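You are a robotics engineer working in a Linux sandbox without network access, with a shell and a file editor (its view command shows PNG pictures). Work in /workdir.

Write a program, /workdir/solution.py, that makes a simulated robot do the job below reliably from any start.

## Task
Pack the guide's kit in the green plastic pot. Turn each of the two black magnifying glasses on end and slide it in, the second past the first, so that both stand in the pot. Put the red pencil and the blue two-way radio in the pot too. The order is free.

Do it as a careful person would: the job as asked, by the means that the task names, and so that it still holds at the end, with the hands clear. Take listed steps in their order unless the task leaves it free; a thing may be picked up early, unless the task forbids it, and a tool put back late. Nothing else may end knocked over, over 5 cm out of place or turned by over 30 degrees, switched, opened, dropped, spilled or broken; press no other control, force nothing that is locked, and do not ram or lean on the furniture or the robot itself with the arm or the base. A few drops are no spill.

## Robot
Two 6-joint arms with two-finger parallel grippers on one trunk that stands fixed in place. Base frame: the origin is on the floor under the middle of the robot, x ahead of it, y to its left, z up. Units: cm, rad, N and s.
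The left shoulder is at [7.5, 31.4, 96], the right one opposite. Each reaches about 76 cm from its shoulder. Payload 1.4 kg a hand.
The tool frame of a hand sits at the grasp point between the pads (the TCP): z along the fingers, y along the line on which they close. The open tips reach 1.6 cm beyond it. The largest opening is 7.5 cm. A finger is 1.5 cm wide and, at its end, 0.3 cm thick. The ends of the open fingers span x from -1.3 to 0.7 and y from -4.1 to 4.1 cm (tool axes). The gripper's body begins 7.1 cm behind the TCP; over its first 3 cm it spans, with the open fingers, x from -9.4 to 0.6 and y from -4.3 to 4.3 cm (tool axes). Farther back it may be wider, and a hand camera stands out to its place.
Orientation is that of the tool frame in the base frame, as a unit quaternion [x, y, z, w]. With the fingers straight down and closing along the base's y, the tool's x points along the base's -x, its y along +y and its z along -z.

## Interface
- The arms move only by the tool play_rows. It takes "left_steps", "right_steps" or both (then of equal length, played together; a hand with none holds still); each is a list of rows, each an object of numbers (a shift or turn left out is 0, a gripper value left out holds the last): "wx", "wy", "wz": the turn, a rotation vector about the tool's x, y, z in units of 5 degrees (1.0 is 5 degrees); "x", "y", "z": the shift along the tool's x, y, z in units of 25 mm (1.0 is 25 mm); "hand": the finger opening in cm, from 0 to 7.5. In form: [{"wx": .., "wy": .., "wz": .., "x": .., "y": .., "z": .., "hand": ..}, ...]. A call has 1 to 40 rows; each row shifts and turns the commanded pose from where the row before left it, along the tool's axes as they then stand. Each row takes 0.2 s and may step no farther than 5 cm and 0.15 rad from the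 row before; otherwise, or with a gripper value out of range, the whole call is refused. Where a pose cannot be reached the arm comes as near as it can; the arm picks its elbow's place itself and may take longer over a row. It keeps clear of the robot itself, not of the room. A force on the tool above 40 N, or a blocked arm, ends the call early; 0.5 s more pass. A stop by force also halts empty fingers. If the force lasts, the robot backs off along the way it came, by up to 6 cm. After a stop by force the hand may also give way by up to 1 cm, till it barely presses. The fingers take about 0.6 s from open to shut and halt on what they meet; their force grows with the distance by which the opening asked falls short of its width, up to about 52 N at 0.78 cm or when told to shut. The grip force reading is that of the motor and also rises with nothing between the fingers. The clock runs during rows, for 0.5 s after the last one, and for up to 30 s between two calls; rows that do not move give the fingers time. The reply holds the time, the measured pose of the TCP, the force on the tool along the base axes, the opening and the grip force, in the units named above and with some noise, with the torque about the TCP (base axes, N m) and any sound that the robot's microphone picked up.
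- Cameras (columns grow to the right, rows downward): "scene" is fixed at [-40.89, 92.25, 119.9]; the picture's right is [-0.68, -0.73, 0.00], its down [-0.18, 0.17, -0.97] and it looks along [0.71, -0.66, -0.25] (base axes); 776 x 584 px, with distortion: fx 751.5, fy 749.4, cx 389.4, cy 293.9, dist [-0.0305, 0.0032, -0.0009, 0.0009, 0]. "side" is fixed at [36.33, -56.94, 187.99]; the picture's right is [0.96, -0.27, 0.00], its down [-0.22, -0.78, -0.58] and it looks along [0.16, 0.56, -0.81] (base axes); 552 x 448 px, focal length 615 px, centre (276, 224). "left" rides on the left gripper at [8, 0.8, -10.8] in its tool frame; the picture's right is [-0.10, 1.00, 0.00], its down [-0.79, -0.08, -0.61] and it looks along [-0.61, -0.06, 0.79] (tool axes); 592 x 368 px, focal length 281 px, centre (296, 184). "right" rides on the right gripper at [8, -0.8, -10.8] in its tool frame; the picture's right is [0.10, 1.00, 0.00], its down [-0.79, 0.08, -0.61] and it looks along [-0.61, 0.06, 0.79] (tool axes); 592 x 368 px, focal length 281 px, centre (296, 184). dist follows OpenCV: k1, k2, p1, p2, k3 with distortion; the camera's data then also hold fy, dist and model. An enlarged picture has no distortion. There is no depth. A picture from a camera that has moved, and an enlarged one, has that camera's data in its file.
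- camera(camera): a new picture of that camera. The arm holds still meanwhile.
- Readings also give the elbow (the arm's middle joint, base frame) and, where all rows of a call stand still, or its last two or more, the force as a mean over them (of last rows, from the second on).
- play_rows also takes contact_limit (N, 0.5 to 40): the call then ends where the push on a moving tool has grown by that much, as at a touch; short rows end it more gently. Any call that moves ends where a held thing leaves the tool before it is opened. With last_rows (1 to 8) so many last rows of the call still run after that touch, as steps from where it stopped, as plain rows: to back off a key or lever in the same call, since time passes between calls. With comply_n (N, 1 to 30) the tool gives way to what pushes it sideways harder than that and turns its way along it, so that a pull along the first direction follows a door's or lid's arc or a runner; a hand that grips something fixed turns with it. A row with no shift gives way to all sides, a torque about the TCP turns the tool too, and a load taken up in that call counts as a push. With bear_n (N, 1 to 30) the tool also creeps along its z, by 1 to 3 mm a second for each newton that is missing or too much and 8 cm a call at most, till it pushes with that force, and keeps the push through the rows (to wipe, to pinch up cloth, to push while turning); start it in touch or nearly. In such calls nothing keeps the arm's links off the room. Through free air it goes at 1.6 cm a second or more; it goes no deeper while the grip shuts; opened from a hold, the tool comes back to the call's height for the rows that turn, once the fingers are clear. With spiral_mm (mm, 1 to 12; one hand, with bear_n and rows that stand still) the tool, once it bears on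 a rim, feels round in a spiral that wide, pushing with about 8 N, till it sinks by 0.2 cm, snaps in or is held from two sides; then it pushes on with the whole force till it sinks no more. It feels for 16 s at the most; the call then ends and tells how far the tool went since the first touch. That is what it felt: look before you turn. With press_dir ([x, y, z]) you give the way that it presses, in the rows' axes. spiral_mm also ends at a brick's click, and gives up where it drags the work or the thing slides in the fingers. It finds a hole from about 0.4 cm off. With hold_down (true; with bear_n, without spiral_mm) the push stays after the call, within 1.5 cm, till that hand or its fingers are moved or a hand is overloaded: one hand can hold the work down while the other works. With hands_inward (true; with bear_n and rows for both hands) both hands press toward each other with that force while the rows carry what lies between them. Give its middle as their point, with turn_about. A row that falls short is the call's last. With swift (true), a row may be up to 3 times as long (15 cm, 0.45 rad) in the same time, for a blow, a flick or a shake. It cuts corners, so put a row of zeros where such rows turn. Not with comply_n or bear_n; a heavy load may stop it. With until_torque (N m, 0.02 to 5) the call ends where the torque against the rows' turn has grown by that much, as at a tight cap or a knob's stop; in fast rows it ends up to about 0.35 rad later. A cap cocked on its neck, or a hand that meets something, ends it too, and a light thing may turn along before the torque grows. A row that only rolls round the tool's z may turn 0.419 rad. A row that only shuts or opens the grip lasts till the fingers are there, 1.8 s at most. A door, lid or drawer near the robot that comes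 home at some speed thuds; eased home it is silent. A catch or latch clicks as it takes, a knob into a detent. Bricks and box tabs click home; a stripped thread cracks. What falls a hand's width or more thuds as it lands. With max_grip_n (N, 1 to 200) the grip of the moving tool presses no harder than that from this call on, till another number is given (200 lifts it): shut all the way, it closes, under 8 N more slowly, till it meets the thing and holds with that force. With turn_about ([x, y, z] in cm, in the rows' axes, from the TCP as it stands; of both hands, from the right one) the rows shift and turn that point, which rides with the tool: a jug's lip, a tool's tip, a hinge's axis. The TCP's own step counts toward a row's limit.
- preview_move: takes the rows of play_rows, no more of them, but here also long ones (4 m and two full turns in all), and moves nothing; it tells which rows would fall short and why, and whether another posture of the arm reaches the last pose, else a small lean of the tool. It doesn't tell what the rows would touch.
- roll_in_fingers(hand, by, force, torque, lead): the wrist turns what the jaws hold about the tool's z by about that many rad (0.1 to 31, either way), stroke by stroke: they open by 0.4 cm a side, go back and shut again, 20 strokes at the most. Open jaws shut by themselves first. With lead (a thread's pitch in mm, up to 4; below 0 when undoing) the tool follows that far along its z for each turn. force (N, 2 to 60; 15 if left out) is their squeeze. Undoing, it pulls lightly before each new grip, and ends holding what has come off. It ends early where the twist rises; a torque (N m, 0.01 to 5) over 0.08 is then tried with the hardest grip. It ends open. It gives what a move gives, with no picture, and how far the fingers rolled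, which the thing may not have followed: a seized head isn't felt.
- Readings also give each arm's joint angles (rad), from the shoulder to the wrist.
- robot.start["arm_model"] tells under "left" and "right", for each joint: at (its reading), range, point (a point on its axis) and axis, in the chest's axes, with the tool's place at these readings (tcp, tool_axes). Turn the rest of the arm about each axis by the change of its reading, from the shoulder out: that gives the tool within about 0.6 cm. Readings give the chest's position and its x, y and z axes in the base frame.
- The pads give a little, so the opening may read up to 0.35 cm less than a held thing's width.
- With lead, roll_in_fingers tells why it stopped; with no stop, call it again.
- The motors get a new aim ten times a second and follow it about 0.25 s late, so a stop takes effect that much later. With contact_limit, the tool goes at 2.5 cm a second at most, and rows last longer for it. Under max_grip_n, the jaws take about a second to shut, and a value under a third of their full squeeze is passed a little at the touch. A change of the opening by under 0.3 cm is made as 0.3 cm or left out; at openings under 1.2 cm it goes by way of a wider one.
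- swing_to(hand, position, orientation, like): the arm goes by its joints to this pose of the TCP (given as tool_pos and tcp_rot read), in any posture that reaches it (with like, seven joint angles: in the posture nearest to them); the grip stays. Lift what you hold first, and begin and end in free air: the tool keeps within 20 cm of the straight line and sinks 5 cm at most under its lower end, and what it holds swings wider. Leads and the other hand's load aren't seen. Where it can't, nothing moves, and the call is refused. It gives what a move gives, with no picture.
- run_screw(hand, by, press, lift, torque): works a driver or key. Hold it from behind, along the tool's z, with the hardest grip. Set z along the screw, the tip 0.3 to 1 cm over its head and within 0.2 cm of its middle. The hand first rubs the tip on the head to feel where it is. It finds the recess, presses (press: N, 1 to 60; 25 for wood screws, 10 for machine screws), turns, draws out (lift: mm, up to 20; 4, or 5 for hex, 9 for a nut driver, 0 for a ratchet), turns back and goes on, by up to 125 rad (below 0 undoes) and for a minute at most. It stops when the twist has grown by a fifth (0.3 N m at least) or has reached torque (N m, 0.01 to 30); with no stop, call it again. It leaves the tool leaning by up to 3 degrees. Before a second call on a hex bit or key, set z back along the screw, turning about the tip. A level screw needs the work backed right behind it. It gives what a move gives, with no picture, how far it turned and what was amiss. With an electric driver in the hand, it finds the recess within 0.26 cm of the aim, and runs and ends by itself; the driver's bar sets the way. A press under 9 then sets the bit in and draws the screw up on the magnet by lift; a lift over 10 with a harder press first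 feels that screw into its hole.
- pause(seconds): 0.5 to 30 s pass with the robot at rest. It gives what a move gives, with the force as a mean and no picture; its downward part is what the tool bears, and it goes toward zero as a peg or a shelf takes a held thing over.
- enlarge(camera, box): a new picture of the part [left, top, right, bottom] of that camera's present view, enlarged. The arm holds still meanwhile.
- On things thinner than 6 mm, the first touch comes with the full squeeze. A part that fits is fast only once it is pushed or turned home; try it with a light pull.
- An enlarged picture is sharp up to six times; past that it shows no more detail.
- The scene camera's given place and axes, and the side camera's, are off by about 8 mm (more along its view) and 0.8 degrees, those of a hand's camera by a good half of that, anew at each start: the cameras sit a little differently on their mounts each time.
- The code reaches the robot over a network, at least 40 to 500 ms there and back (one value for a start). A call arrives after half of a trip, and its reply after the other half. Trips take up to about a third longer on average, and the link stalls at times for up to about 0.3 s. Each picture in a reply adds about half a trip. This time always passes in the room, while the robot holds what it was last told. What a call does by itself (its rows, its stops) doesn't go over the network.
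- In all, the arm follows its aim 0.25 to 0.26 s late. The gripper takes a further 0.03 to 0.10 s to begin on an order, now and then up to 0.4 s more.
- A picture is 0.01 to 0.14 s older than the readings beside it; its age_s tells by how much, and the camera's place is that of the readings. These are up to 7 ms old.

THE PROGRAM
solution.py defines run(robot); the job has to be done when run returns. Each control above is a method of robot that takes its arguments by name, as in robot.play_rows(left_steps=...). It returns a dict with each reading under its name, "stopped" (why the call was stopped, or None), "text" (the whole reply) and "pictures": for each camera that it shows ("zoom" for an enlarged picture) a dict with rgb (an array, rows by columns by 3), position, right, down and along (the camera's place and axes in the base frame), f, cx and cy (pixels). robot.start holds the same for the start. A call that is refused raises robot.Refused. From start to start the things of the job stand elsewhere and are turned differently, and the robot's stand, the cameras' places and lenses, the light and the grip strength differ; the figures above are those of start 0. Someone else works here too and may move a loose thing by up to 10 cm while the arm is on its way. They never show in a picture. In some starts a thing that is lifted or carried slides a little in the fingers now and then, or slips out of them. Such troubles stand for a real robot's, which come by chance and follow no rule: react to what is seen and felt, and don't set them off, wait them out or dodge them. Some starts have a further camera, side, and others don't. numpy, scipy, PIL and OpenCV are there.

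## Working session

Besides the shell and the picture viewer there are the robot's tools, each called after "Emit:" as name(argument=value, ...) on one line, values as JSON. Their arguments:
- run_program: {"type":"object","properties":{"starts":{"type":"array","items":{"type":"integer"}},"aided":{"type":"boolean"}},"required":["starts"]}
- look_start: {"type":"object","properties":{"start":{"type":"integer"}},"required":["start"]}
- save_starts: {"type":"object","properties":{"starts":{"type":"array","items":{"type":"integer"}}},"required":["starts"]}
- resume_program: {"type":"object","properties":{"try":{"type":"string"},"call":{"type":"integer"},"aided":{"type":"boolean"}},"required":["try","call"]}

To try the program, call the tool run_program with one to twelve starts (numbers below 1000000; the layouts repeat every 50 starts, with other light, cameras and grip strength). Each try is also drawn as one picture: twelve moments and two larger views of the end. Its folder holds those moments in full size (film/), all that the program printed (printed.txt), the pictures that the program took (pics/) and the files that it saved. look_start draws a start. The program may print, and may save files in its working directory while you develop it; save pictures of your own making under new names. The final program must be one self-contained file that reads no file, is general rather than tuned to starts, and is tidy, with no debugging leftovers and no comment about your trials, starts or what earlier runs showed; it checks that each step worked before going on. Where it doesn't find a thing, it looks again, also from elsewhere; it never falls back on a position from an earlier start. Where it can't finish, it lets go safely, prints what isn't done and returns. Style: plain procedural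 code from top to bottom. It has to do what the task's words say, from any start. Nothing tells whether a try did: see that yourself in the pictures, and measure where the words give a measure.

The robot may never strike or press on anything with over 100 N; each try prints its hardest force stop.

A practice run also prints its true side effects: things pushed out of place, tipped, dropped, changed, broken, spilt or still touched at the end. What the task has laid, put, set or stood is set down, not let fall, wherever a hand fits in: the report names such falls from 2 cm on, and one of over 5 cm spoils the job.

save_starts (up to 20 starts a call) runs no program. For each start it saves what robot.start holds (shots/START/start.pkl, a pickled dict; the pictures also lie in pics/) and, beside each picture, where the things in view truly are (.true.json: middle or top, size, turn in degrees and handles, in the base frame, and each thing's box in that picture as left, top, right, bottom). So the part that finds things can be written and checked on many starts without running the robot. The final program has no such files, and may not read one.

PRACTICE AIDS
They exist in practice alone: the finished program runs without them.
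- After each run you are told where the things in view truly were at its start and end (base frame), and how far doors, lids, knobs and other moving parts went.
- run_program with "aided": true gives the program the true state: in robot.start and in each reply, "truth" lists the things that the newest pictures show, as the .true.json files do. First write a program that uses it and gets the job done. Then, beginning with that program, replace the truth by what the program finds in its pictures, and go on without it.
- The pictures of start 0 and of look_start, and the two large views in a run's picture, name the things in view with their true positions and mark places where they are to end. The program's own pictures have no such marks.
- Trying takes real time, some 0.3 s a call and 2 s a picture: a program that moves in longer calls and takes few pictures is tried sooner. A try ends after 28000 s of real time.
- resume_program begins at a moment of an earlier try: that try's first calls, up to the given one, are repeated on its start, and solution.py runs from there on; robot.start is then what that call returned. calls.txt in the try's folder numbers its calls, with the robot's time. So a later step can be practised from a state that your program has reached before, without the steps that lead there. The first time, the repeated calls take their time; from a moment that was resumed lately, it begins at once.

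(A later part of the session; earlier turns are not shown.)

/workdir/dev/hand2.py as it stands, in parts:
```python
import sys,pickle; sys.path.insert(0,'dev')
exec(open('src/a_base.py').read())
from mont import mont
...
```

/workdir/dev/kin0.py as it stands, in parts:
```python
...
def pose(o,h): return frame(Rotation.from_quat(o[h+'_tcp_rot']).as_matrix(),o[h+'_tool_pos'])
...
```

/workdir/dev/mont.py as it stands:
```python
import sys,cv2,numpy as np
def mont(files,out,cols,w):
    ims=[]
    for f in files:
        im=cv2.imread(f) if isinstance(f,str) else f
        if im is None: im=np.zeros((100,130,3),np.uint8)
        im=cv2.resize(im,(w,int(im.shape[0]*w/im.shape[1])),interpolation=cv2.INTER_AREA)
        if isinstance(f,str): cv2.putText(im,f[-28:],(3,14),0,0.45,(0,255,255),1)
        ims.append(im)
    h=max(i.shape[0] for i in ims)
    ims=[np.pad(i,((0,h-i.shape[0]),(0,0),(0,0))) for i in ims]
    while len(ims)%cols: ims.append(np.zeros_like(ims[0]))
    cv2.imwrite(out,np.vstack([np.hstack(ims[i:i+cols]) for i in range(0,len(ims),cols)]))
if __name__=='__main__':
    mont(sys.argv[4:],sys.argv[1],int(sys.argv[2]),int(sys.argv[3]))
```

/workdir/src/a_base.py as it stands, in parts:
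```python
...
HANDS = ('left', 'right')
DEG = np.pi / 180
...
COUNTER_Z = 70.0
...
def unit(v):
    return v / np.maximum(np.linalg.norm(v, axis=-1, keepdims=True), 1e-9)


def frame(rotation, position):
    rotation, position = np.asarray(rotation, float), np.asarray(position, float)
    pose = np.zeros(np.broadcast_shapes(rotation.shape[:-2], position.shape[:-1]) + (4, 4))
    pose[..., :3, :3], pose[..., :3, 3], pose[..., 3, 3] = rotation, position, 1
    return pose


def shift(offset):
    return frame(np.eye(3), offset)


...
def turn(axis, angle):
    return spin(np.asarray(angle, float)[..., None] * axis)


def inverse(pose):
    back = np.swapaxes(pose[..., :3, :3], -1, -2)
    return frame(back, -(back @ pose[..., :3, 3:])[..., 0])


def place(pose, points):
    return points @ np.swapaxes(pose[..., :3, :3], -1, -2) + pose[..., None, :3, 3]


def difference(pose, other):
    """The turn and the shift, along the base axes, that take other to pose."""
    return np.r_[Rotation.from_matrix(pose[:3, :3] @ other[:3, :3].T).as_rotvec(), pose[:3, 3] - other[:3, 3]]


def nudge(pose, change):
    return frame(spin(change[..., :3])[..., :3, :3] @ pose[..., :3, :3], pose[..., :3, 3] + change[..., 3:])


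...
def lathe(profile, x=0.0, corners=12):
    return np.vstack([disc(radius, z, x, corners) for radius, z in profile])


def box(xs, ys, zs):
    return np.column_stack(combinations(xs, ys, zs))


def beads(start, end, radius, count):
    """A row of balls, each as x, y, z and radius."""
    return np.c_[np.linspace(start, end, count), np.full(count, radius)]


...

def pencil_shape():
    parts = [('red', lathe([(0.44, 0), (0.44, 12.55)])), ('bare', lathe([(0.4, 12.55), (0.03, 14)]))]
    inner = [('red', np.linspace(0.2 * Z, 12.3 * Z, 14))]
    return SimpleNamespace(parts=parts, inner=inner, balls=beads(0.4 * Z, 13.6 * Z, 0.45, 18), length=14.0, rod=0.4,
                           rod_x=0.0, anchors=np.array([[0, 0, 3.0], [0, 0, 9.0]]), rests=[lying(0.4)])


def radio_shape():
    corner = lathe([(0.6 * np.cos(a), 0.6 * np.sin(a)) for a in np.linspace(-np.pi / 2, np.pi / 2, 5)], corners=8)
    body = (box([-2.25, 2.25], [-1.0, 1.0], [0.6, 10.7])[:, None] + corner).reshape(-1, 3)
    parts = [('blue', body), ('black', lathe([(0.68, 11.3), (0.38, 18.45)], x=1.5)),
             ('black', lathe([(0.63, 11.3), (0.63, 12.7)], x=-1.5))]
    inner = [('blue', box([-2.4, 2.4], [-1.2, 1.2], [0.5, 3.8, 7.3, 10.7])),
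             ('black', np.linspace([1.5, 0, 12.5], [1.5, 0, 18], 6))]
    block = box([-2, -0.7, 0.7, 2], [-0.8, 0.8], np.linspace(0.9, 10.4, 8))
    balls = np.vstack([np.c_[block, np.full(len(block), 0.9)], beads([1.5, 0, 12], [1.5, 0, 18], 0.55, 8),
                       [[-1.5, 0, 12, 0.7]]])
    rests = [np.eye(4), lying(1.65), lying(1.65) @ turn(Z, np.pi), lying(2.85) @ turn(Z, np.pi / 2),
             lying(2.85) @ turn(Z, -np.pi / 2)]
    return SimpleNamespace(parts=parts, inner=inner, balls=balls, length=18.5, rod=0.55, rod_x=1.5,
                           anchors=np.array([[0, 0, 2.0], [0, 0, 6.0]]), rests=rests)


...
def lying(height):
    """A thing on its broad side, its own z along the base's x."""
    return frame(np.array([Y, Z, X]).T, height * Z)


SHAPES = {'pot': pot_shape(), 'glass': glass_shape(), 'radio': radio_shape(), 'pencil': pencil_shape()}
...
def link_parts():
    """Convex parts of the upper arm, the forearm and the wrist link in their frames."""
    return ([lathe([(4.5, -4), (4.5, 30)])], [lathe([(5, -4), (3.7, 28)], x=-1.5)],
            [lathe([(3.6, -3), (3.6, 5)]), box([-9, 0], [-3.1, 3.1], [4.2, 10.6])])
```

View /workdir/dev/m1.png

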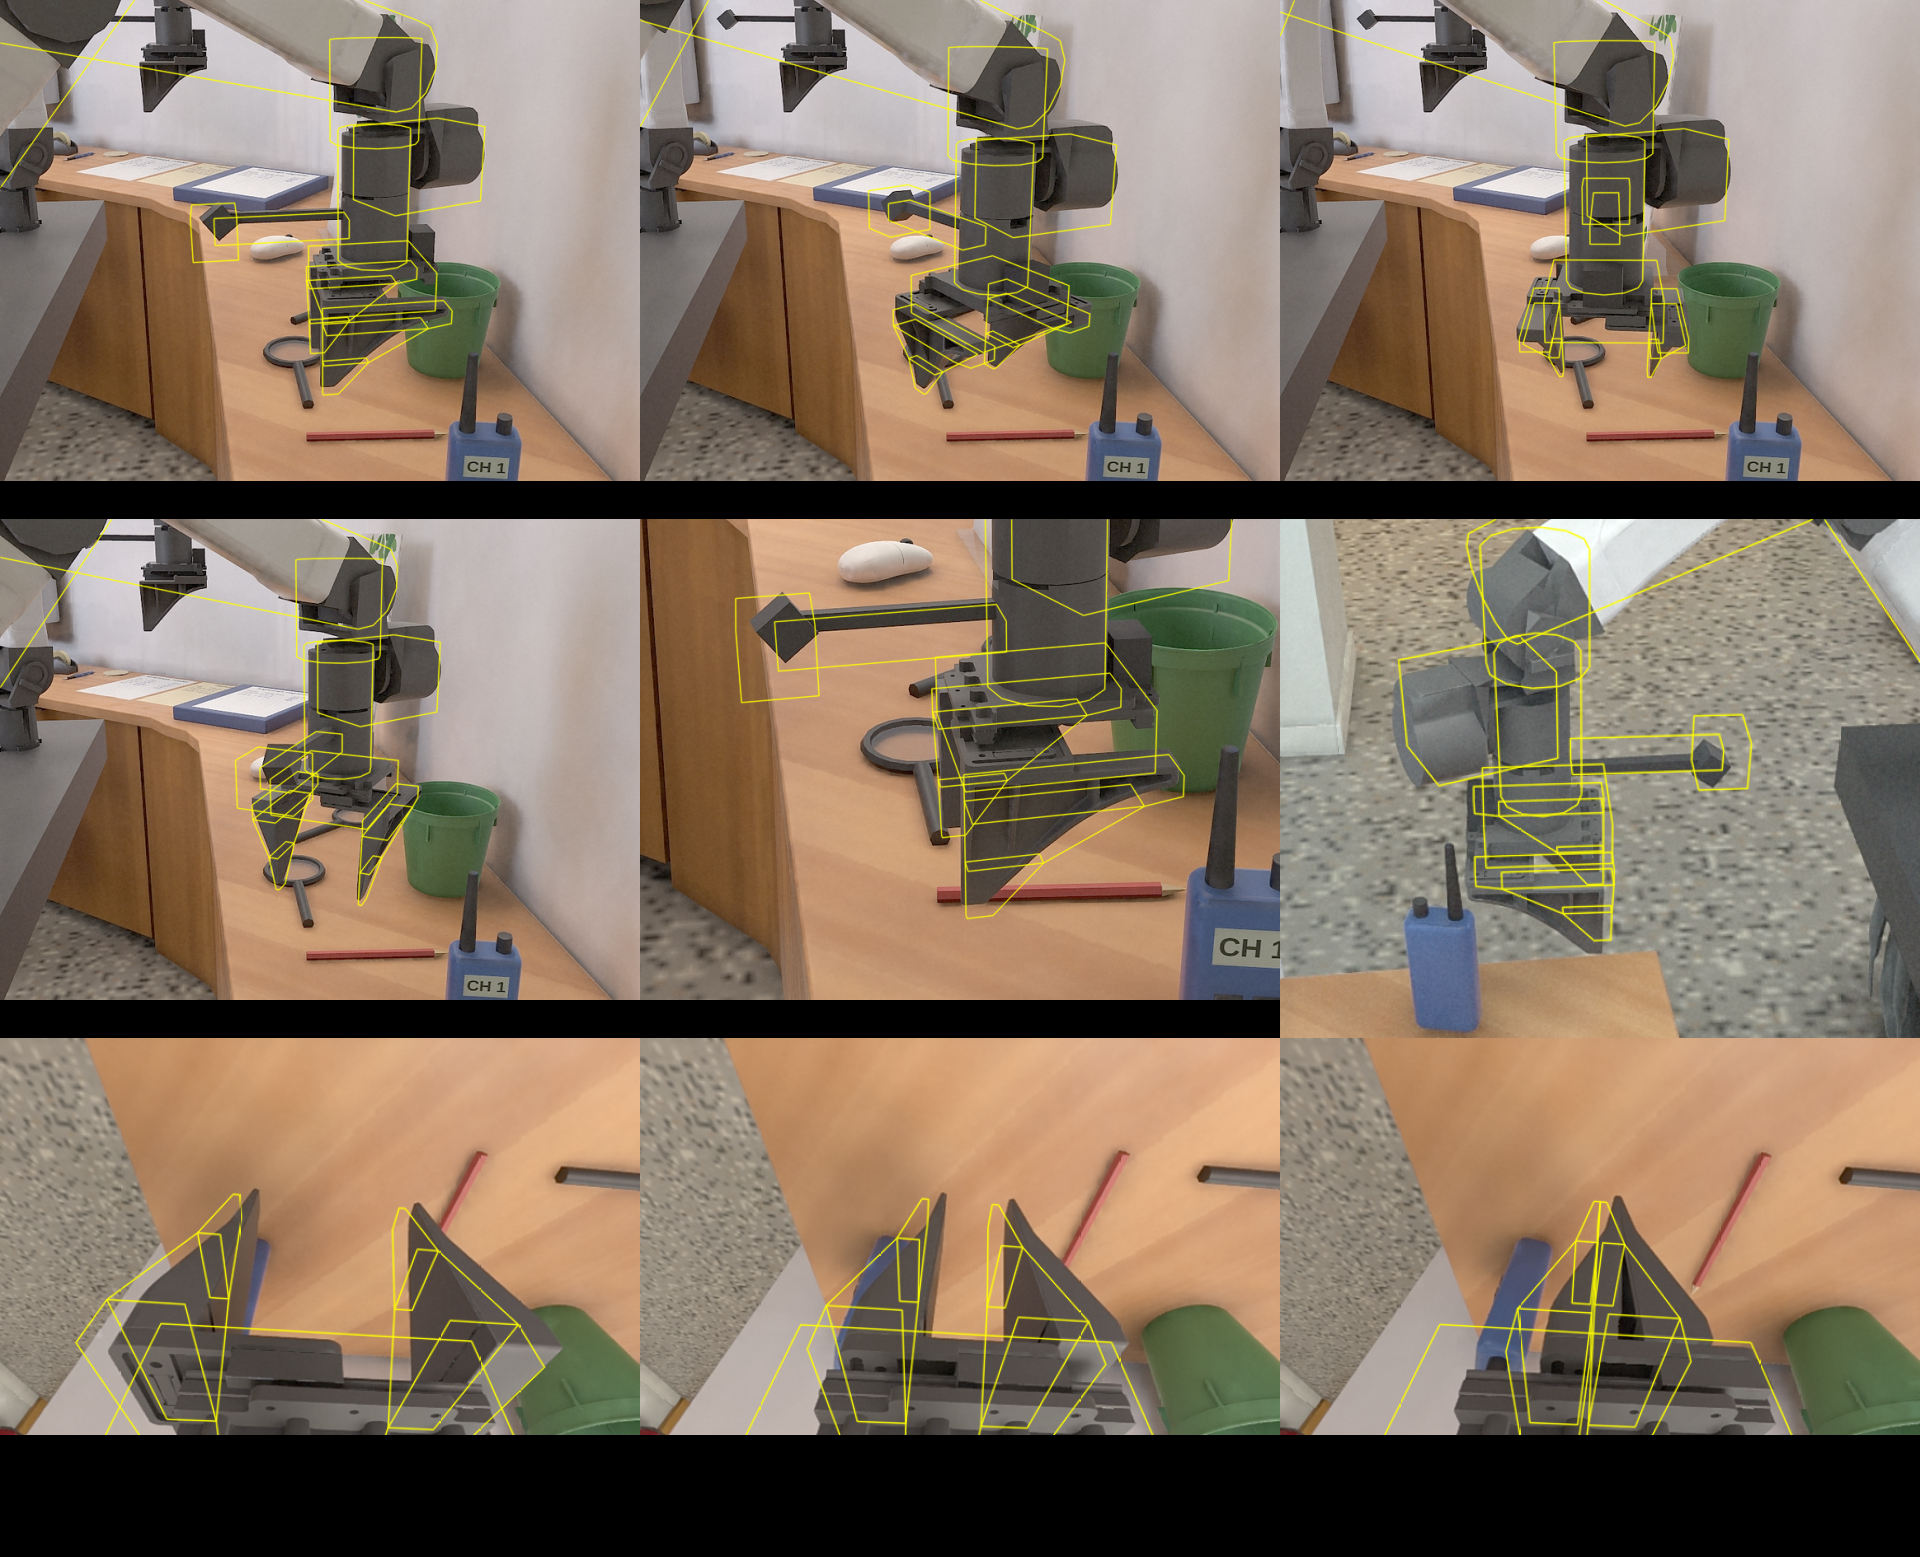

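```bash
cd /workdir; python3 - <<'E'
s=open('src/a_base.py').read()
a=s.index('def pencil_shape'); b=s.index('def radio_shape')
s=s[:a]+'''def pencil_shape():
    """The painted part alone; room is left for the point at either end."""
    return SimpleNamespace(parts=[('red', lathe([(0.44, 0), (0.44, 12.55)]))],
                           inner=[('red', np.linspace(0.2 * Z, 12.35 * Z, 16))],
                           balls=beads(-1.0 * Z, 13.55 * Z, 0.45, 19), length=12.55, rod=0.4, rod_x=0.0,
                           anchors=np.array([[0, 0, 3.0], [0, 0, 9.5]]), rests=[lying(0.4)])


'''+s[b:]
s=s.replace("lathe([(4.5, -4), (4.5, 30)])], [lathe([(5, -4), (3.7, 28)], x=-1.5)]","lathe([(4.5, -4), (4.5, 30)])], [lathe([(4.6, -4), (3.4, 28)], x=-0.5)]")
open('src/a_base.py','w').write(s)
E
cat > src/b_vision.py <<'E'

# ---------------------------------------------------------------- pictures

def ramp(value, off, on):
    return np.clip((value - off) / (on - off), 0, 1)


def colour_maps(rgb):
    """For each colour that matters, how well each pixel shows it, from 0 to 1."""
    image = cv2.GaussianBlur(rgb.astype(np.float32), (0, 0), 0.7)
    red, blue = (np.log((image[..., c] + 6) / (image[..., 1] + 6)) for c in (0, 2))
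    bright = image.max(2)
    bright /= max(np.percentile(bright, 75), 90)
    maps = {'green': ramp(red, 0.0, -0.28) * ramp(blue, -0.1, -0.33),
            'blue': ramp(blue - red, 0.15, 0.45),
            'red': ramp(red + blue, 0.15, 0.6) * ramp(red, 0.4, 0.65), 'bright': bright}
    maps['wood'] = ramp(red - blue, 0.28, 0.6) * ramp(red, 0.05, 0.25)
    maps['dull'] = 1 - maps['wood']
    maps['black'] = ramp(bright, 0.62, 0.32) * (1 - maps['green']) * (1 - maps['blue']) * ramp(red - blue, 0.8, 0.4)
    return maps


def picture_pose(picture):
    return frame(np.array([picture['right'], picture['down'], picture['along']]).T, picture['position'])


def make_view(picture, name, body, mount):
    """A picture together with its camera, which rides at mount on a body whose pose is uncertain."""
    rgb = picture['rgb']
    lens = np.array([[picture['f'], 0, picture['cx']], [0, picture.get('fy', picture['f']), picture['cy']], [0, 0, 1]])
    if picture.get('dist') is not None:
        rgb = cv2.undistort(rgb, lens, np.array(picture['dist'], float))
    return SimpleNamespace(name=name, body=body, mount=mount, focal=np.diag(lens)[:2], centre=lens[:2, 2] - 0.5,
                           size=np.array(rgb.shape[1::-1]), maps=colour_maps(rgb), rgb=rgb,
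                           blocked=np.full(rgb.shape[:2], np.inf, np.float32))


def project(view, points):
    """Pixels and depths of points."""
    camera = view.body.pose @ view.mount
    local = (points - camera[:3, 3]) @ camera[:3, :3]
    return local[..., :2] / np.maximum(local[..., 2:], 0.5) * view.focal + view.centre, local[..., 2]


def on_level(view, pixels, height):
    """The points at this height that the pixels show."""
    camera = view.body.pose @ view.mount
    rays = np.c_[(pixels - view.centre) / view.focal, np.ones(len(pixels))] @ camera[:3, :3].T
    return camera[:3, 3] + rays * ((height - camera[2, 3]) / np.minimum(rays[:, 2], -1e-3))[:, None]


def lookup(image, pixels):
    column = np.clip(pixels[..., 0] + 0.5, 0, image.shape[1] - 1).astype(int)
    return image[np.clip(pixels[..., 1] + 0.5, 0, image.shape[0] - 1).astype(int), column]


def visible(view, pixels, depth):
    inside = ((pixels > 2) & (pixels < view.size - 3)).all(-1)
    return inside & (depth > 3) & (depth < lookup(view.blocked, pixels))


def paint(view, clouds):
    """The mask of these convex parts."""
    mask = np.zeros(view.size[::-1], np.uint8)
    for cloud in clouds:
        hull = cv2.convexHull(np.clip(project(view, cloud)[0], -8000, 8000).astype(np.float32))
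        cv2.fillConvexPoly(mask, np.round(hull * 8).astype(np.int32), 1, shift=3)
    return mask


def block(view, clouds, margin):
    """Notes from which depth on the parts, grown by margin, hide what lies behind them."""
    for cloud in clouds:
        depth = project(view, cloud)[1]
        if depth.max() > 1:
            mask = cv2.distanceTransform(1 - paint(view, [cloud]), cv2.DIST_L2, 3)
            mask = mask <= margin * view.focal[0] / max(depth.mean(), 8)
            view.blocked[mask] = np.minimum(view.blocked[mask], depth.min())


# ---------------------------------------------------------------- fitting shapes to pictures

def body_at(pose, spread):
    """A pose to be fitted, with what is expected of it and how far it may turn and shift from that."""
    return SimpleNamespace(pose=pose, expected=pose, spread=np.asarray(spread, float))


def outline(view, parts, pose):
    """Points on the visible outline in the thing's frame, their outward normals in the picture and their colours."""
    points, normals, colours = [], [], []
    for colour, cloud in parts:
        pixels, depth = project(view, place(pose, cloud))
        corners = cv2.convexHull(pixels.astype(np.float32), returnPoints=False)[:, 0]
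        following = np.roll(corners, -1)
        sides = pixels[following] - pixels[corners]
        lengths = np.linalg.norm(sides, axis=1) + 1e-6
        ends = np.cumsum(lengths)
        spacing = max(0.35 * view.focal[0] / max(depth.mean(), 5), 1.5, ends[-1] / 200)
        along = np.arange(spacing / 2, ends[-1], spacing)
        side = np.searchsorted(ends, along)
        back = ((ends[side] - along) / lengths[side])[:, None]
        points.append(cloud[corners[side]] * back + cloud[following[side]] * (1 - back))
        normals.append(unit(sides[side][:, ::-1] * [1, -1]))
        colours += [colour] * len(side)
    points, normals, colours = np.vstack(points), np.vstack(normals), np.array(colours)
    pixels, depth = project(view, place(pose, points))
    inside = ((pixels > 0) & (pixels < view.size)).all(1)
    outer = (lookup(paint(view, [place(pose, cloud) for _, cloud in parts]), pixels + 1.8 * normals) == 0) | ~inside
    keep = outer & visible(view, pixels, depth)
    return points[keep], normals[keep], colours[keep], keep.sum() / max(outer.sum(), 1)


def find_edges(view, parts, pose, reach):
    """Looks along the outline's normals, up to reach cm, for where the thing's colour ends."""
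    points, normals, colours, share = outline(view, parts, pose)
    if len(points) < 12:
        return None
    pixels, depth = project(view, place(pose, points))
    scale = view.focal[0] / depth.mean()
    step = max(0.5, scale / 16)
    count = int(max(reach * scale, 1.6) / step) + 1
    offsets = np.arange(-count - 3, count + 4) * step
    probes = pixels[:, None] + offsets[:, None] * normals[:, None]
    profile = np.zeros(probes.shape[:2])
    for colour in set(colours):
        line = probes[colours == colour]
        profile[colours == colour] = map_coordinates(view.maps[colour], [line[..., 1], line[..., 0]], order=1,
                                                     mode='nearest')
    width = 2 * count + 1
    fall = sum(profile[:, 3 - k:3 - k + width] - profile[:, 3 + k:3 + k + width] for k in (1, 2, 3)) / 3
    offsets = offsets[3:-3]
    best = (fall * (1 - 0.5 * (offsets / offsets[-1]) ** 2)).argmax(1)
    strength = fall[np.arange(len(best)), best]
    weight = np.maximum(fall - 0.6 * strength[:, None], 0) * (np.abs(np.arange(width) - best[:, None]) <= 3) + 1e-9
    offset = weight @ offsets / weight.sum(1)
    good = (strength > 0.3) & (best > 0) & (best < width - 1)
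    if good.sum() < 10:
        return None
    close = good & (np.abs(offset - np.median(offset[good])) < 0.7 + 0.08 * scale)
    return SimpleNamespace(view=view, points=points[good], normals=normals[good], scale=scale, share=share,
                           edges=(pixels + offset[:, None] * normals)[good], quality=close.mean())


def misfit(sighting):
    """How far each outline point lies outside its edge, and the change of that with the thing and with the camera."""
    view, thing = sighting.view, sighting.body.pose
    camera = view.body.pose @ view.mount
    points = place(thing, sighting.points)
    pixels, depth = project(view, points)
    slope = sighting.normals * view.focal
    slope = np.c_[slope, -(sighting.normals * (pixels - view.centre)).sum(1)] / depth[:, None] @ camera[:3, :3].T
    by_thing = np.c_[np.cross(points - thing[:3, 3], slope), slope]
    by_camera = -np.c_[np.cross(points - view.body.pose[:3, 3], slope), slope]
    return ((pixels - sighting.edges) * sighting.normals).sum(1), by_thing, by_camera


def adjust(bodies, sightings, tolerances):
    """Moves the bodies till the outlines lie on their edges. Each sighting may have blurred edges of its own."""
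    start = {id(body): 6 * i for i, body in enumerate(bodies)}
    size = 6 * len(bodies) + len(sightings)
    blur = np.zeros(len(sightings))
    for tolerance in tolerances:
        stiffness = np.r_[np.concatenate([body.spread for body in bodies]), np.full(len(sightings), 0.5)] ** -2.0
        matrix = np.diag(stiffness)
        pull = stiffness * np.concatenate([difference(body.pose, body.expected) for body in bodies] + [blur])
        for i, sighting in enumerate(sightings):
            error, by_thing, by_camera = misfit(sighting)
            error = error + blur[i]
            slopes = np.zeros((len(error), size))
            slopes[:, 6 * len(bodies) + i] = 1
            for body, slope in ((sighting.body, by_thing), (sighting.view.body, by_camera)):
                if id(body) in start:
                    slopes[:, start[id(body)]:start[id(body)] + 6] = slope
            noise = 0.35 + 0.025 * sighting.scale
            weight = min(1, 40 / len(error)) / noise ** 2 / (1 + (error / (noise + tolerance * sighting.scale)) ** 2)
            matrix += slopes.T @ (slopes * weight[:, None])
            pull += slopes.T @ (weight * error)
            sighting.error = np.median(np.abs(error)) / noise
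        change = -np.linalg.solve(matrix, pull)
        blur += change[6 * len(bodies):]
        for i, body in enumerate(bodies):
            body.pose = nudge(body.pose, change[6 * i:6 * i + 6])


def trace(view, parts, guess, spread, reaches=(1.0, 0.6, 0.35, 0.25)):
    """Fits a shape to one picture, starting near the answer. Gives the sighting, or None."""
    body = body_at(guess, spread)
    sighting = None
    for reach in reaches:
        sighting = find_edges(view, parts, body.pose, reach)
        if sighting is None:
            return None
        sighting.body = body
        adjust([body], [sighting], (reach / 2, reach / 4, reach / 8))
    error = misfit(sighting)[0]
    keep = np.abs(error - np.median(error)) < 1.0 + 0.1 * sighting.scale
    sighting.points, sighting.normals, sighting.edges = (a[keep] for a in
                                                         (sighting.points, sighting.normals, sighting.edges))
    return sighting if keep.sum() >= 10 else None


def evidence(view, colour, depth):
    """A map of where a colour shows. Of black, only what is as thin as a handle counts."""
    scale = view.focal[0] / max(depth, 10)
    image = view.maps[colour]
    if colour == 'black':
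        image = cv2.morphologyEx(image, cv2.MORPH_TOPHAT, np.ones((int(2.6 * scale) + 2,) * 2, np.uint8))
    return cv2.GaussianBlur(image, (0, 0), max(0.25 * scale, 0.5))


def best_sighting(view, shape, poses, doubt, spread, tries):
    """Scores the poses by the colours at their inner points and traces the best few that differ."""
    middle = place(poses, shape.anchors[:1])[:, 0]
    depth = np.median(project(view, middle)[1])
    score, count = 0, 0
    for colour, points in shape.inner:
        pixels, depths = project(view, place(poses, points))
        values = np.where(visible(view, pixels, depths), lookup(evidence(view, colour, depth), pixels), 0.25)
        score, count = score + values.sum(1), count + len(points)
    score = score / count - doubt
    corners = place(poses, shape.balls[::max(len(shape.balls) // 5, 1), :3])
    sightings = []
    for _ in range(tries):
        best = score.argmax()
        if score[best] < 0.26:
            break
        sightings.append(trace(view, shape.parts, poses[best], spread))
        score[np.linalg.norm(corners - corners[best], axis=2).max(1) < 1.5] = 0
    sightings = [s for s in sightings if s is not None and s.quality > 0.5 and s.share > 0.25]
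    return max(sightings, key=support, default=None)


def support(sighting):
    return sighting.quality ** 2 * sighting.share


def resting_poses(view, shape):
    """Poses on the counter that put the thing's colour where the picture has it."""
    depth = project(view, np.array([50, 5, COUNTER_Z]))[1]
    rows, columns = np.nonzero((evidence(view, shape.inner[0][0], depth) > 0.35) & np.isinf(view.blocked))
    turns = turn(Z, np.arange(0, 360, 360 if shape is SHAPES['pot'] else 7.5) * DEG)
    poses = []
    for rest in shape.rests:
        for anchor in place(rest, shape.anchors):
            spots = on_level(view, np.c_[columns, rows], COUNTER_Z + anchor[2])
            spots = spots[(spots[:, 0] > 22) & (spots[:, 0] < 85) & (np.abs(spots[:, 1]) < 65)]
            spots = np.unique(np.round(spots / 0.7), axis=0) * 0.7
            spots = spots[::len(spots) * len(shape.rests) // 1200 + 1]
            spots[:, 2] = COUNTER_Z + anchor[2]
            poses.append((shift(spots)[:, None] @ turns @ shift(-anchor) @ rest).reshape(-1, 4, 4))
    return np.vstack(poses)

E
cat > dev/t1.py <<'E'
import sys,pickle,json,glob,time; sys.path.insert(0,'dev')
exec(open('src/a_base.py').read()+open('src/b_vision.py').read())
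from mont import mont
# learn finger silhouette: front edge thickness and back edge, with per-picture mount shifts
zs=np.array([1.55,0.5,-0.8,-2.2,-3.6,-4.9])
P0=dict(outer=np.array([.3,.45,.75,1.2,1.8,2.45]),inner=np.array([0,0,0.05,.1,.2,.25]),back=np.array([-.6,-1.2,-2.2,-3.6,-5.3,-7.5]))
def parts_of(P,w):
    out=[]
    for s in(-1,1):
        for i in range(5):
            c=np.vstack([box([.7,P['back'][j]],[P['inner'][j],P['outer'][j]],[zs[j]]) for j in(i,i+1)])
            out.append(('dull',(c+w/2*Y)*[1,s,1]))
    return out
V=[]
for s in range(60):
    st=pickle.load(open(f'shots/{s}/start.pkl','rb'))
    for h in HANDS:
        T=frame(Rotation.from_quat(st[h+'_tcp_rot']).as_matrix(),st[h+'_tool_pos'])
        v=make_view(st['pictures'][h],h,body_at(np.eye(4),[1]*6),inverse(T)@picture_pose(st['pictures'][h])); v.maps={'dull':v.maps['dull']}; v.blocked[265:]=0; v.g=np.eye(4)
        V.append(v)
P=P0
for it in range(5):
    S=[]
    for v in V:
        sg=trace(v,parts_of(P,7.5),v.g,[.008]*3+[.7]*3,(1.6,1,.5,.3,.2) if it==0 else (.4,.2))
        if sg: v.g=frame(np.eye(3),sg.body.pose[:3,3]); S.append(sg)
    d=np.array([s.body.pose[:3,3] for s in S]); print(len(S),'mean',d.mean(0).round(2),'sd',d.std(0).round(2),'max',abs(d).max(0).round(2),'q',np.percentile([s.quality for s in S],[0,10,50,90]).round(2))
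    A=[];b=[]
    for s in S:
        e,bt,_=misfit(s); p=s.points; sl=bt[:,3:]; sy=np.sign(p[:,1])
        Wz=np.array([np.interp(-p[:,2],-zs,np.eye(6)[k]) for k in range(6)]).T
        out=(abs(p[:,1])-3.75-Wz@P['inner'])/(Wz@(P['outer']-P['inner'])); bk=(p[:,0]-.7)/(Wz@P['back']-.7)
        A.append(np.c_[Wz*(sl[:,1]*sy*out)[:,None],Wz*(sl[:,0]*bk)[:,None],Wz*(sl[:,1]*sy*(1-out))[:,None]]); b.append(e-sl@d.mean(0)*.5)
    A=np.vstack(A);b=np.concatenate(b); x=-np.linalg.solve(A.T@A+np.diag([1e4]*6+[1e4]*6+[1e7]*6),A.T@b)
    P=dict(outer=P['outer']+x[:6],back=P['back']+x[6:12],inner=P['inner']+x[12:]); print({k:v.round(2) for k,v in P.items()},np.std(b))
S.sort(key=lambda s:s.quality); ims=[]
for s in S[:3]+S[50:53]:
    im=s.view.rgb[:,:,::-1].copy()
    for q in project(s.view,place(s.body.pose,outline(s.view,parts_of(P,7.5),s.body.pose)[0]))[0]: cv2.circle(im,tuple(np.round(q).astype(int)),1,(0,255,255))
    ims.append(im)
mont(ims,'dev/m1.png',3,592)
E
python3 dev/t1.py
```

```text
120 mean [-0.1  -0.01  0.01] sd [0.41 0.33 0.52] max [1.07 0.98 2.31] q [0.17 0.47 0.66 0.82]
{'outer': array([0.22, 0.4 , 0.61, 1.13, 1.72, 2.35]), 'back': array([-0.48, -1.14, -2.23, -3.59, -5.3 , -7.5 ]), 'inner': array([0.  , 0.  , 0.05, 0.1 , 0.2 , 0.25])} 1.0022505930372045
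120 mean [-0.04 -0.01 -0.05] sd [0.41 0.33 0.53] max [1.02 0.98 2.23] q [0.17 0.47 0.65 0.81]
{'outer': array([0.18, 0.38, 0.57, 1.09, 1.7 , 2.29]), 'back': array([-0.4 , -1.13, -2.27, -3.58, -5.3 , -7.5 ]), 'inner': array([0.  , 0.  , 0.05, 0.1 , 0.2 , 0.25])} 0.8114989594954504
120 mean [-0.01 -0.   -0.07] sd [0.42 0.33 0.53] max [0.98 0.96 2.14] q [0.2  0.47 0.65 0.82]
{'outer': array([0.16, 0.37, 0.56, 1.07, 1.68, 2.26]), 'back': array([-0.34, -1.13, -2.3 , -3.58, -5.3 , -7.5 ]), 'inner': array([0.  , 0.  , 0.05, 0.1 , 0.2 , 0.25])} 0.7774515544029706
120 mean [-0.   -0.   -0.07] sd [0.41 0.33 0.55] max [0.97 0.96 2.14] q [0.18 0.47 0.66 0.82]
{'outer': array([0.15, 0.36, 0.56, 1.06, 1.68, 2.25]), 'back': array([-0.3 , -1.14, -2.32, -3.57, -5.3 , -7.5 ]), 'inner': array([0.  , 0.  , 0.05, 0.1 , 0.2 , 0.25])} 0.7617845135066271
120 mean [ 0.01 -0.01 -0.07] sd [0.41 0.33 0.54] max [0.97 0.96 1.94] q [0.21 0.48 0.66 0.82]
{'outer': array([0.14, 0.36, 0.56, 1.06, 1.67, 2.23]), 'back': array([-0.26, -1.15, -2.34, -3.57, -5.3 , -7.5 ]), 'inner': array([0.01, 0.  , 0.05, 0.1 , 0.2 , 0.25])} 0.7285021245847493
```

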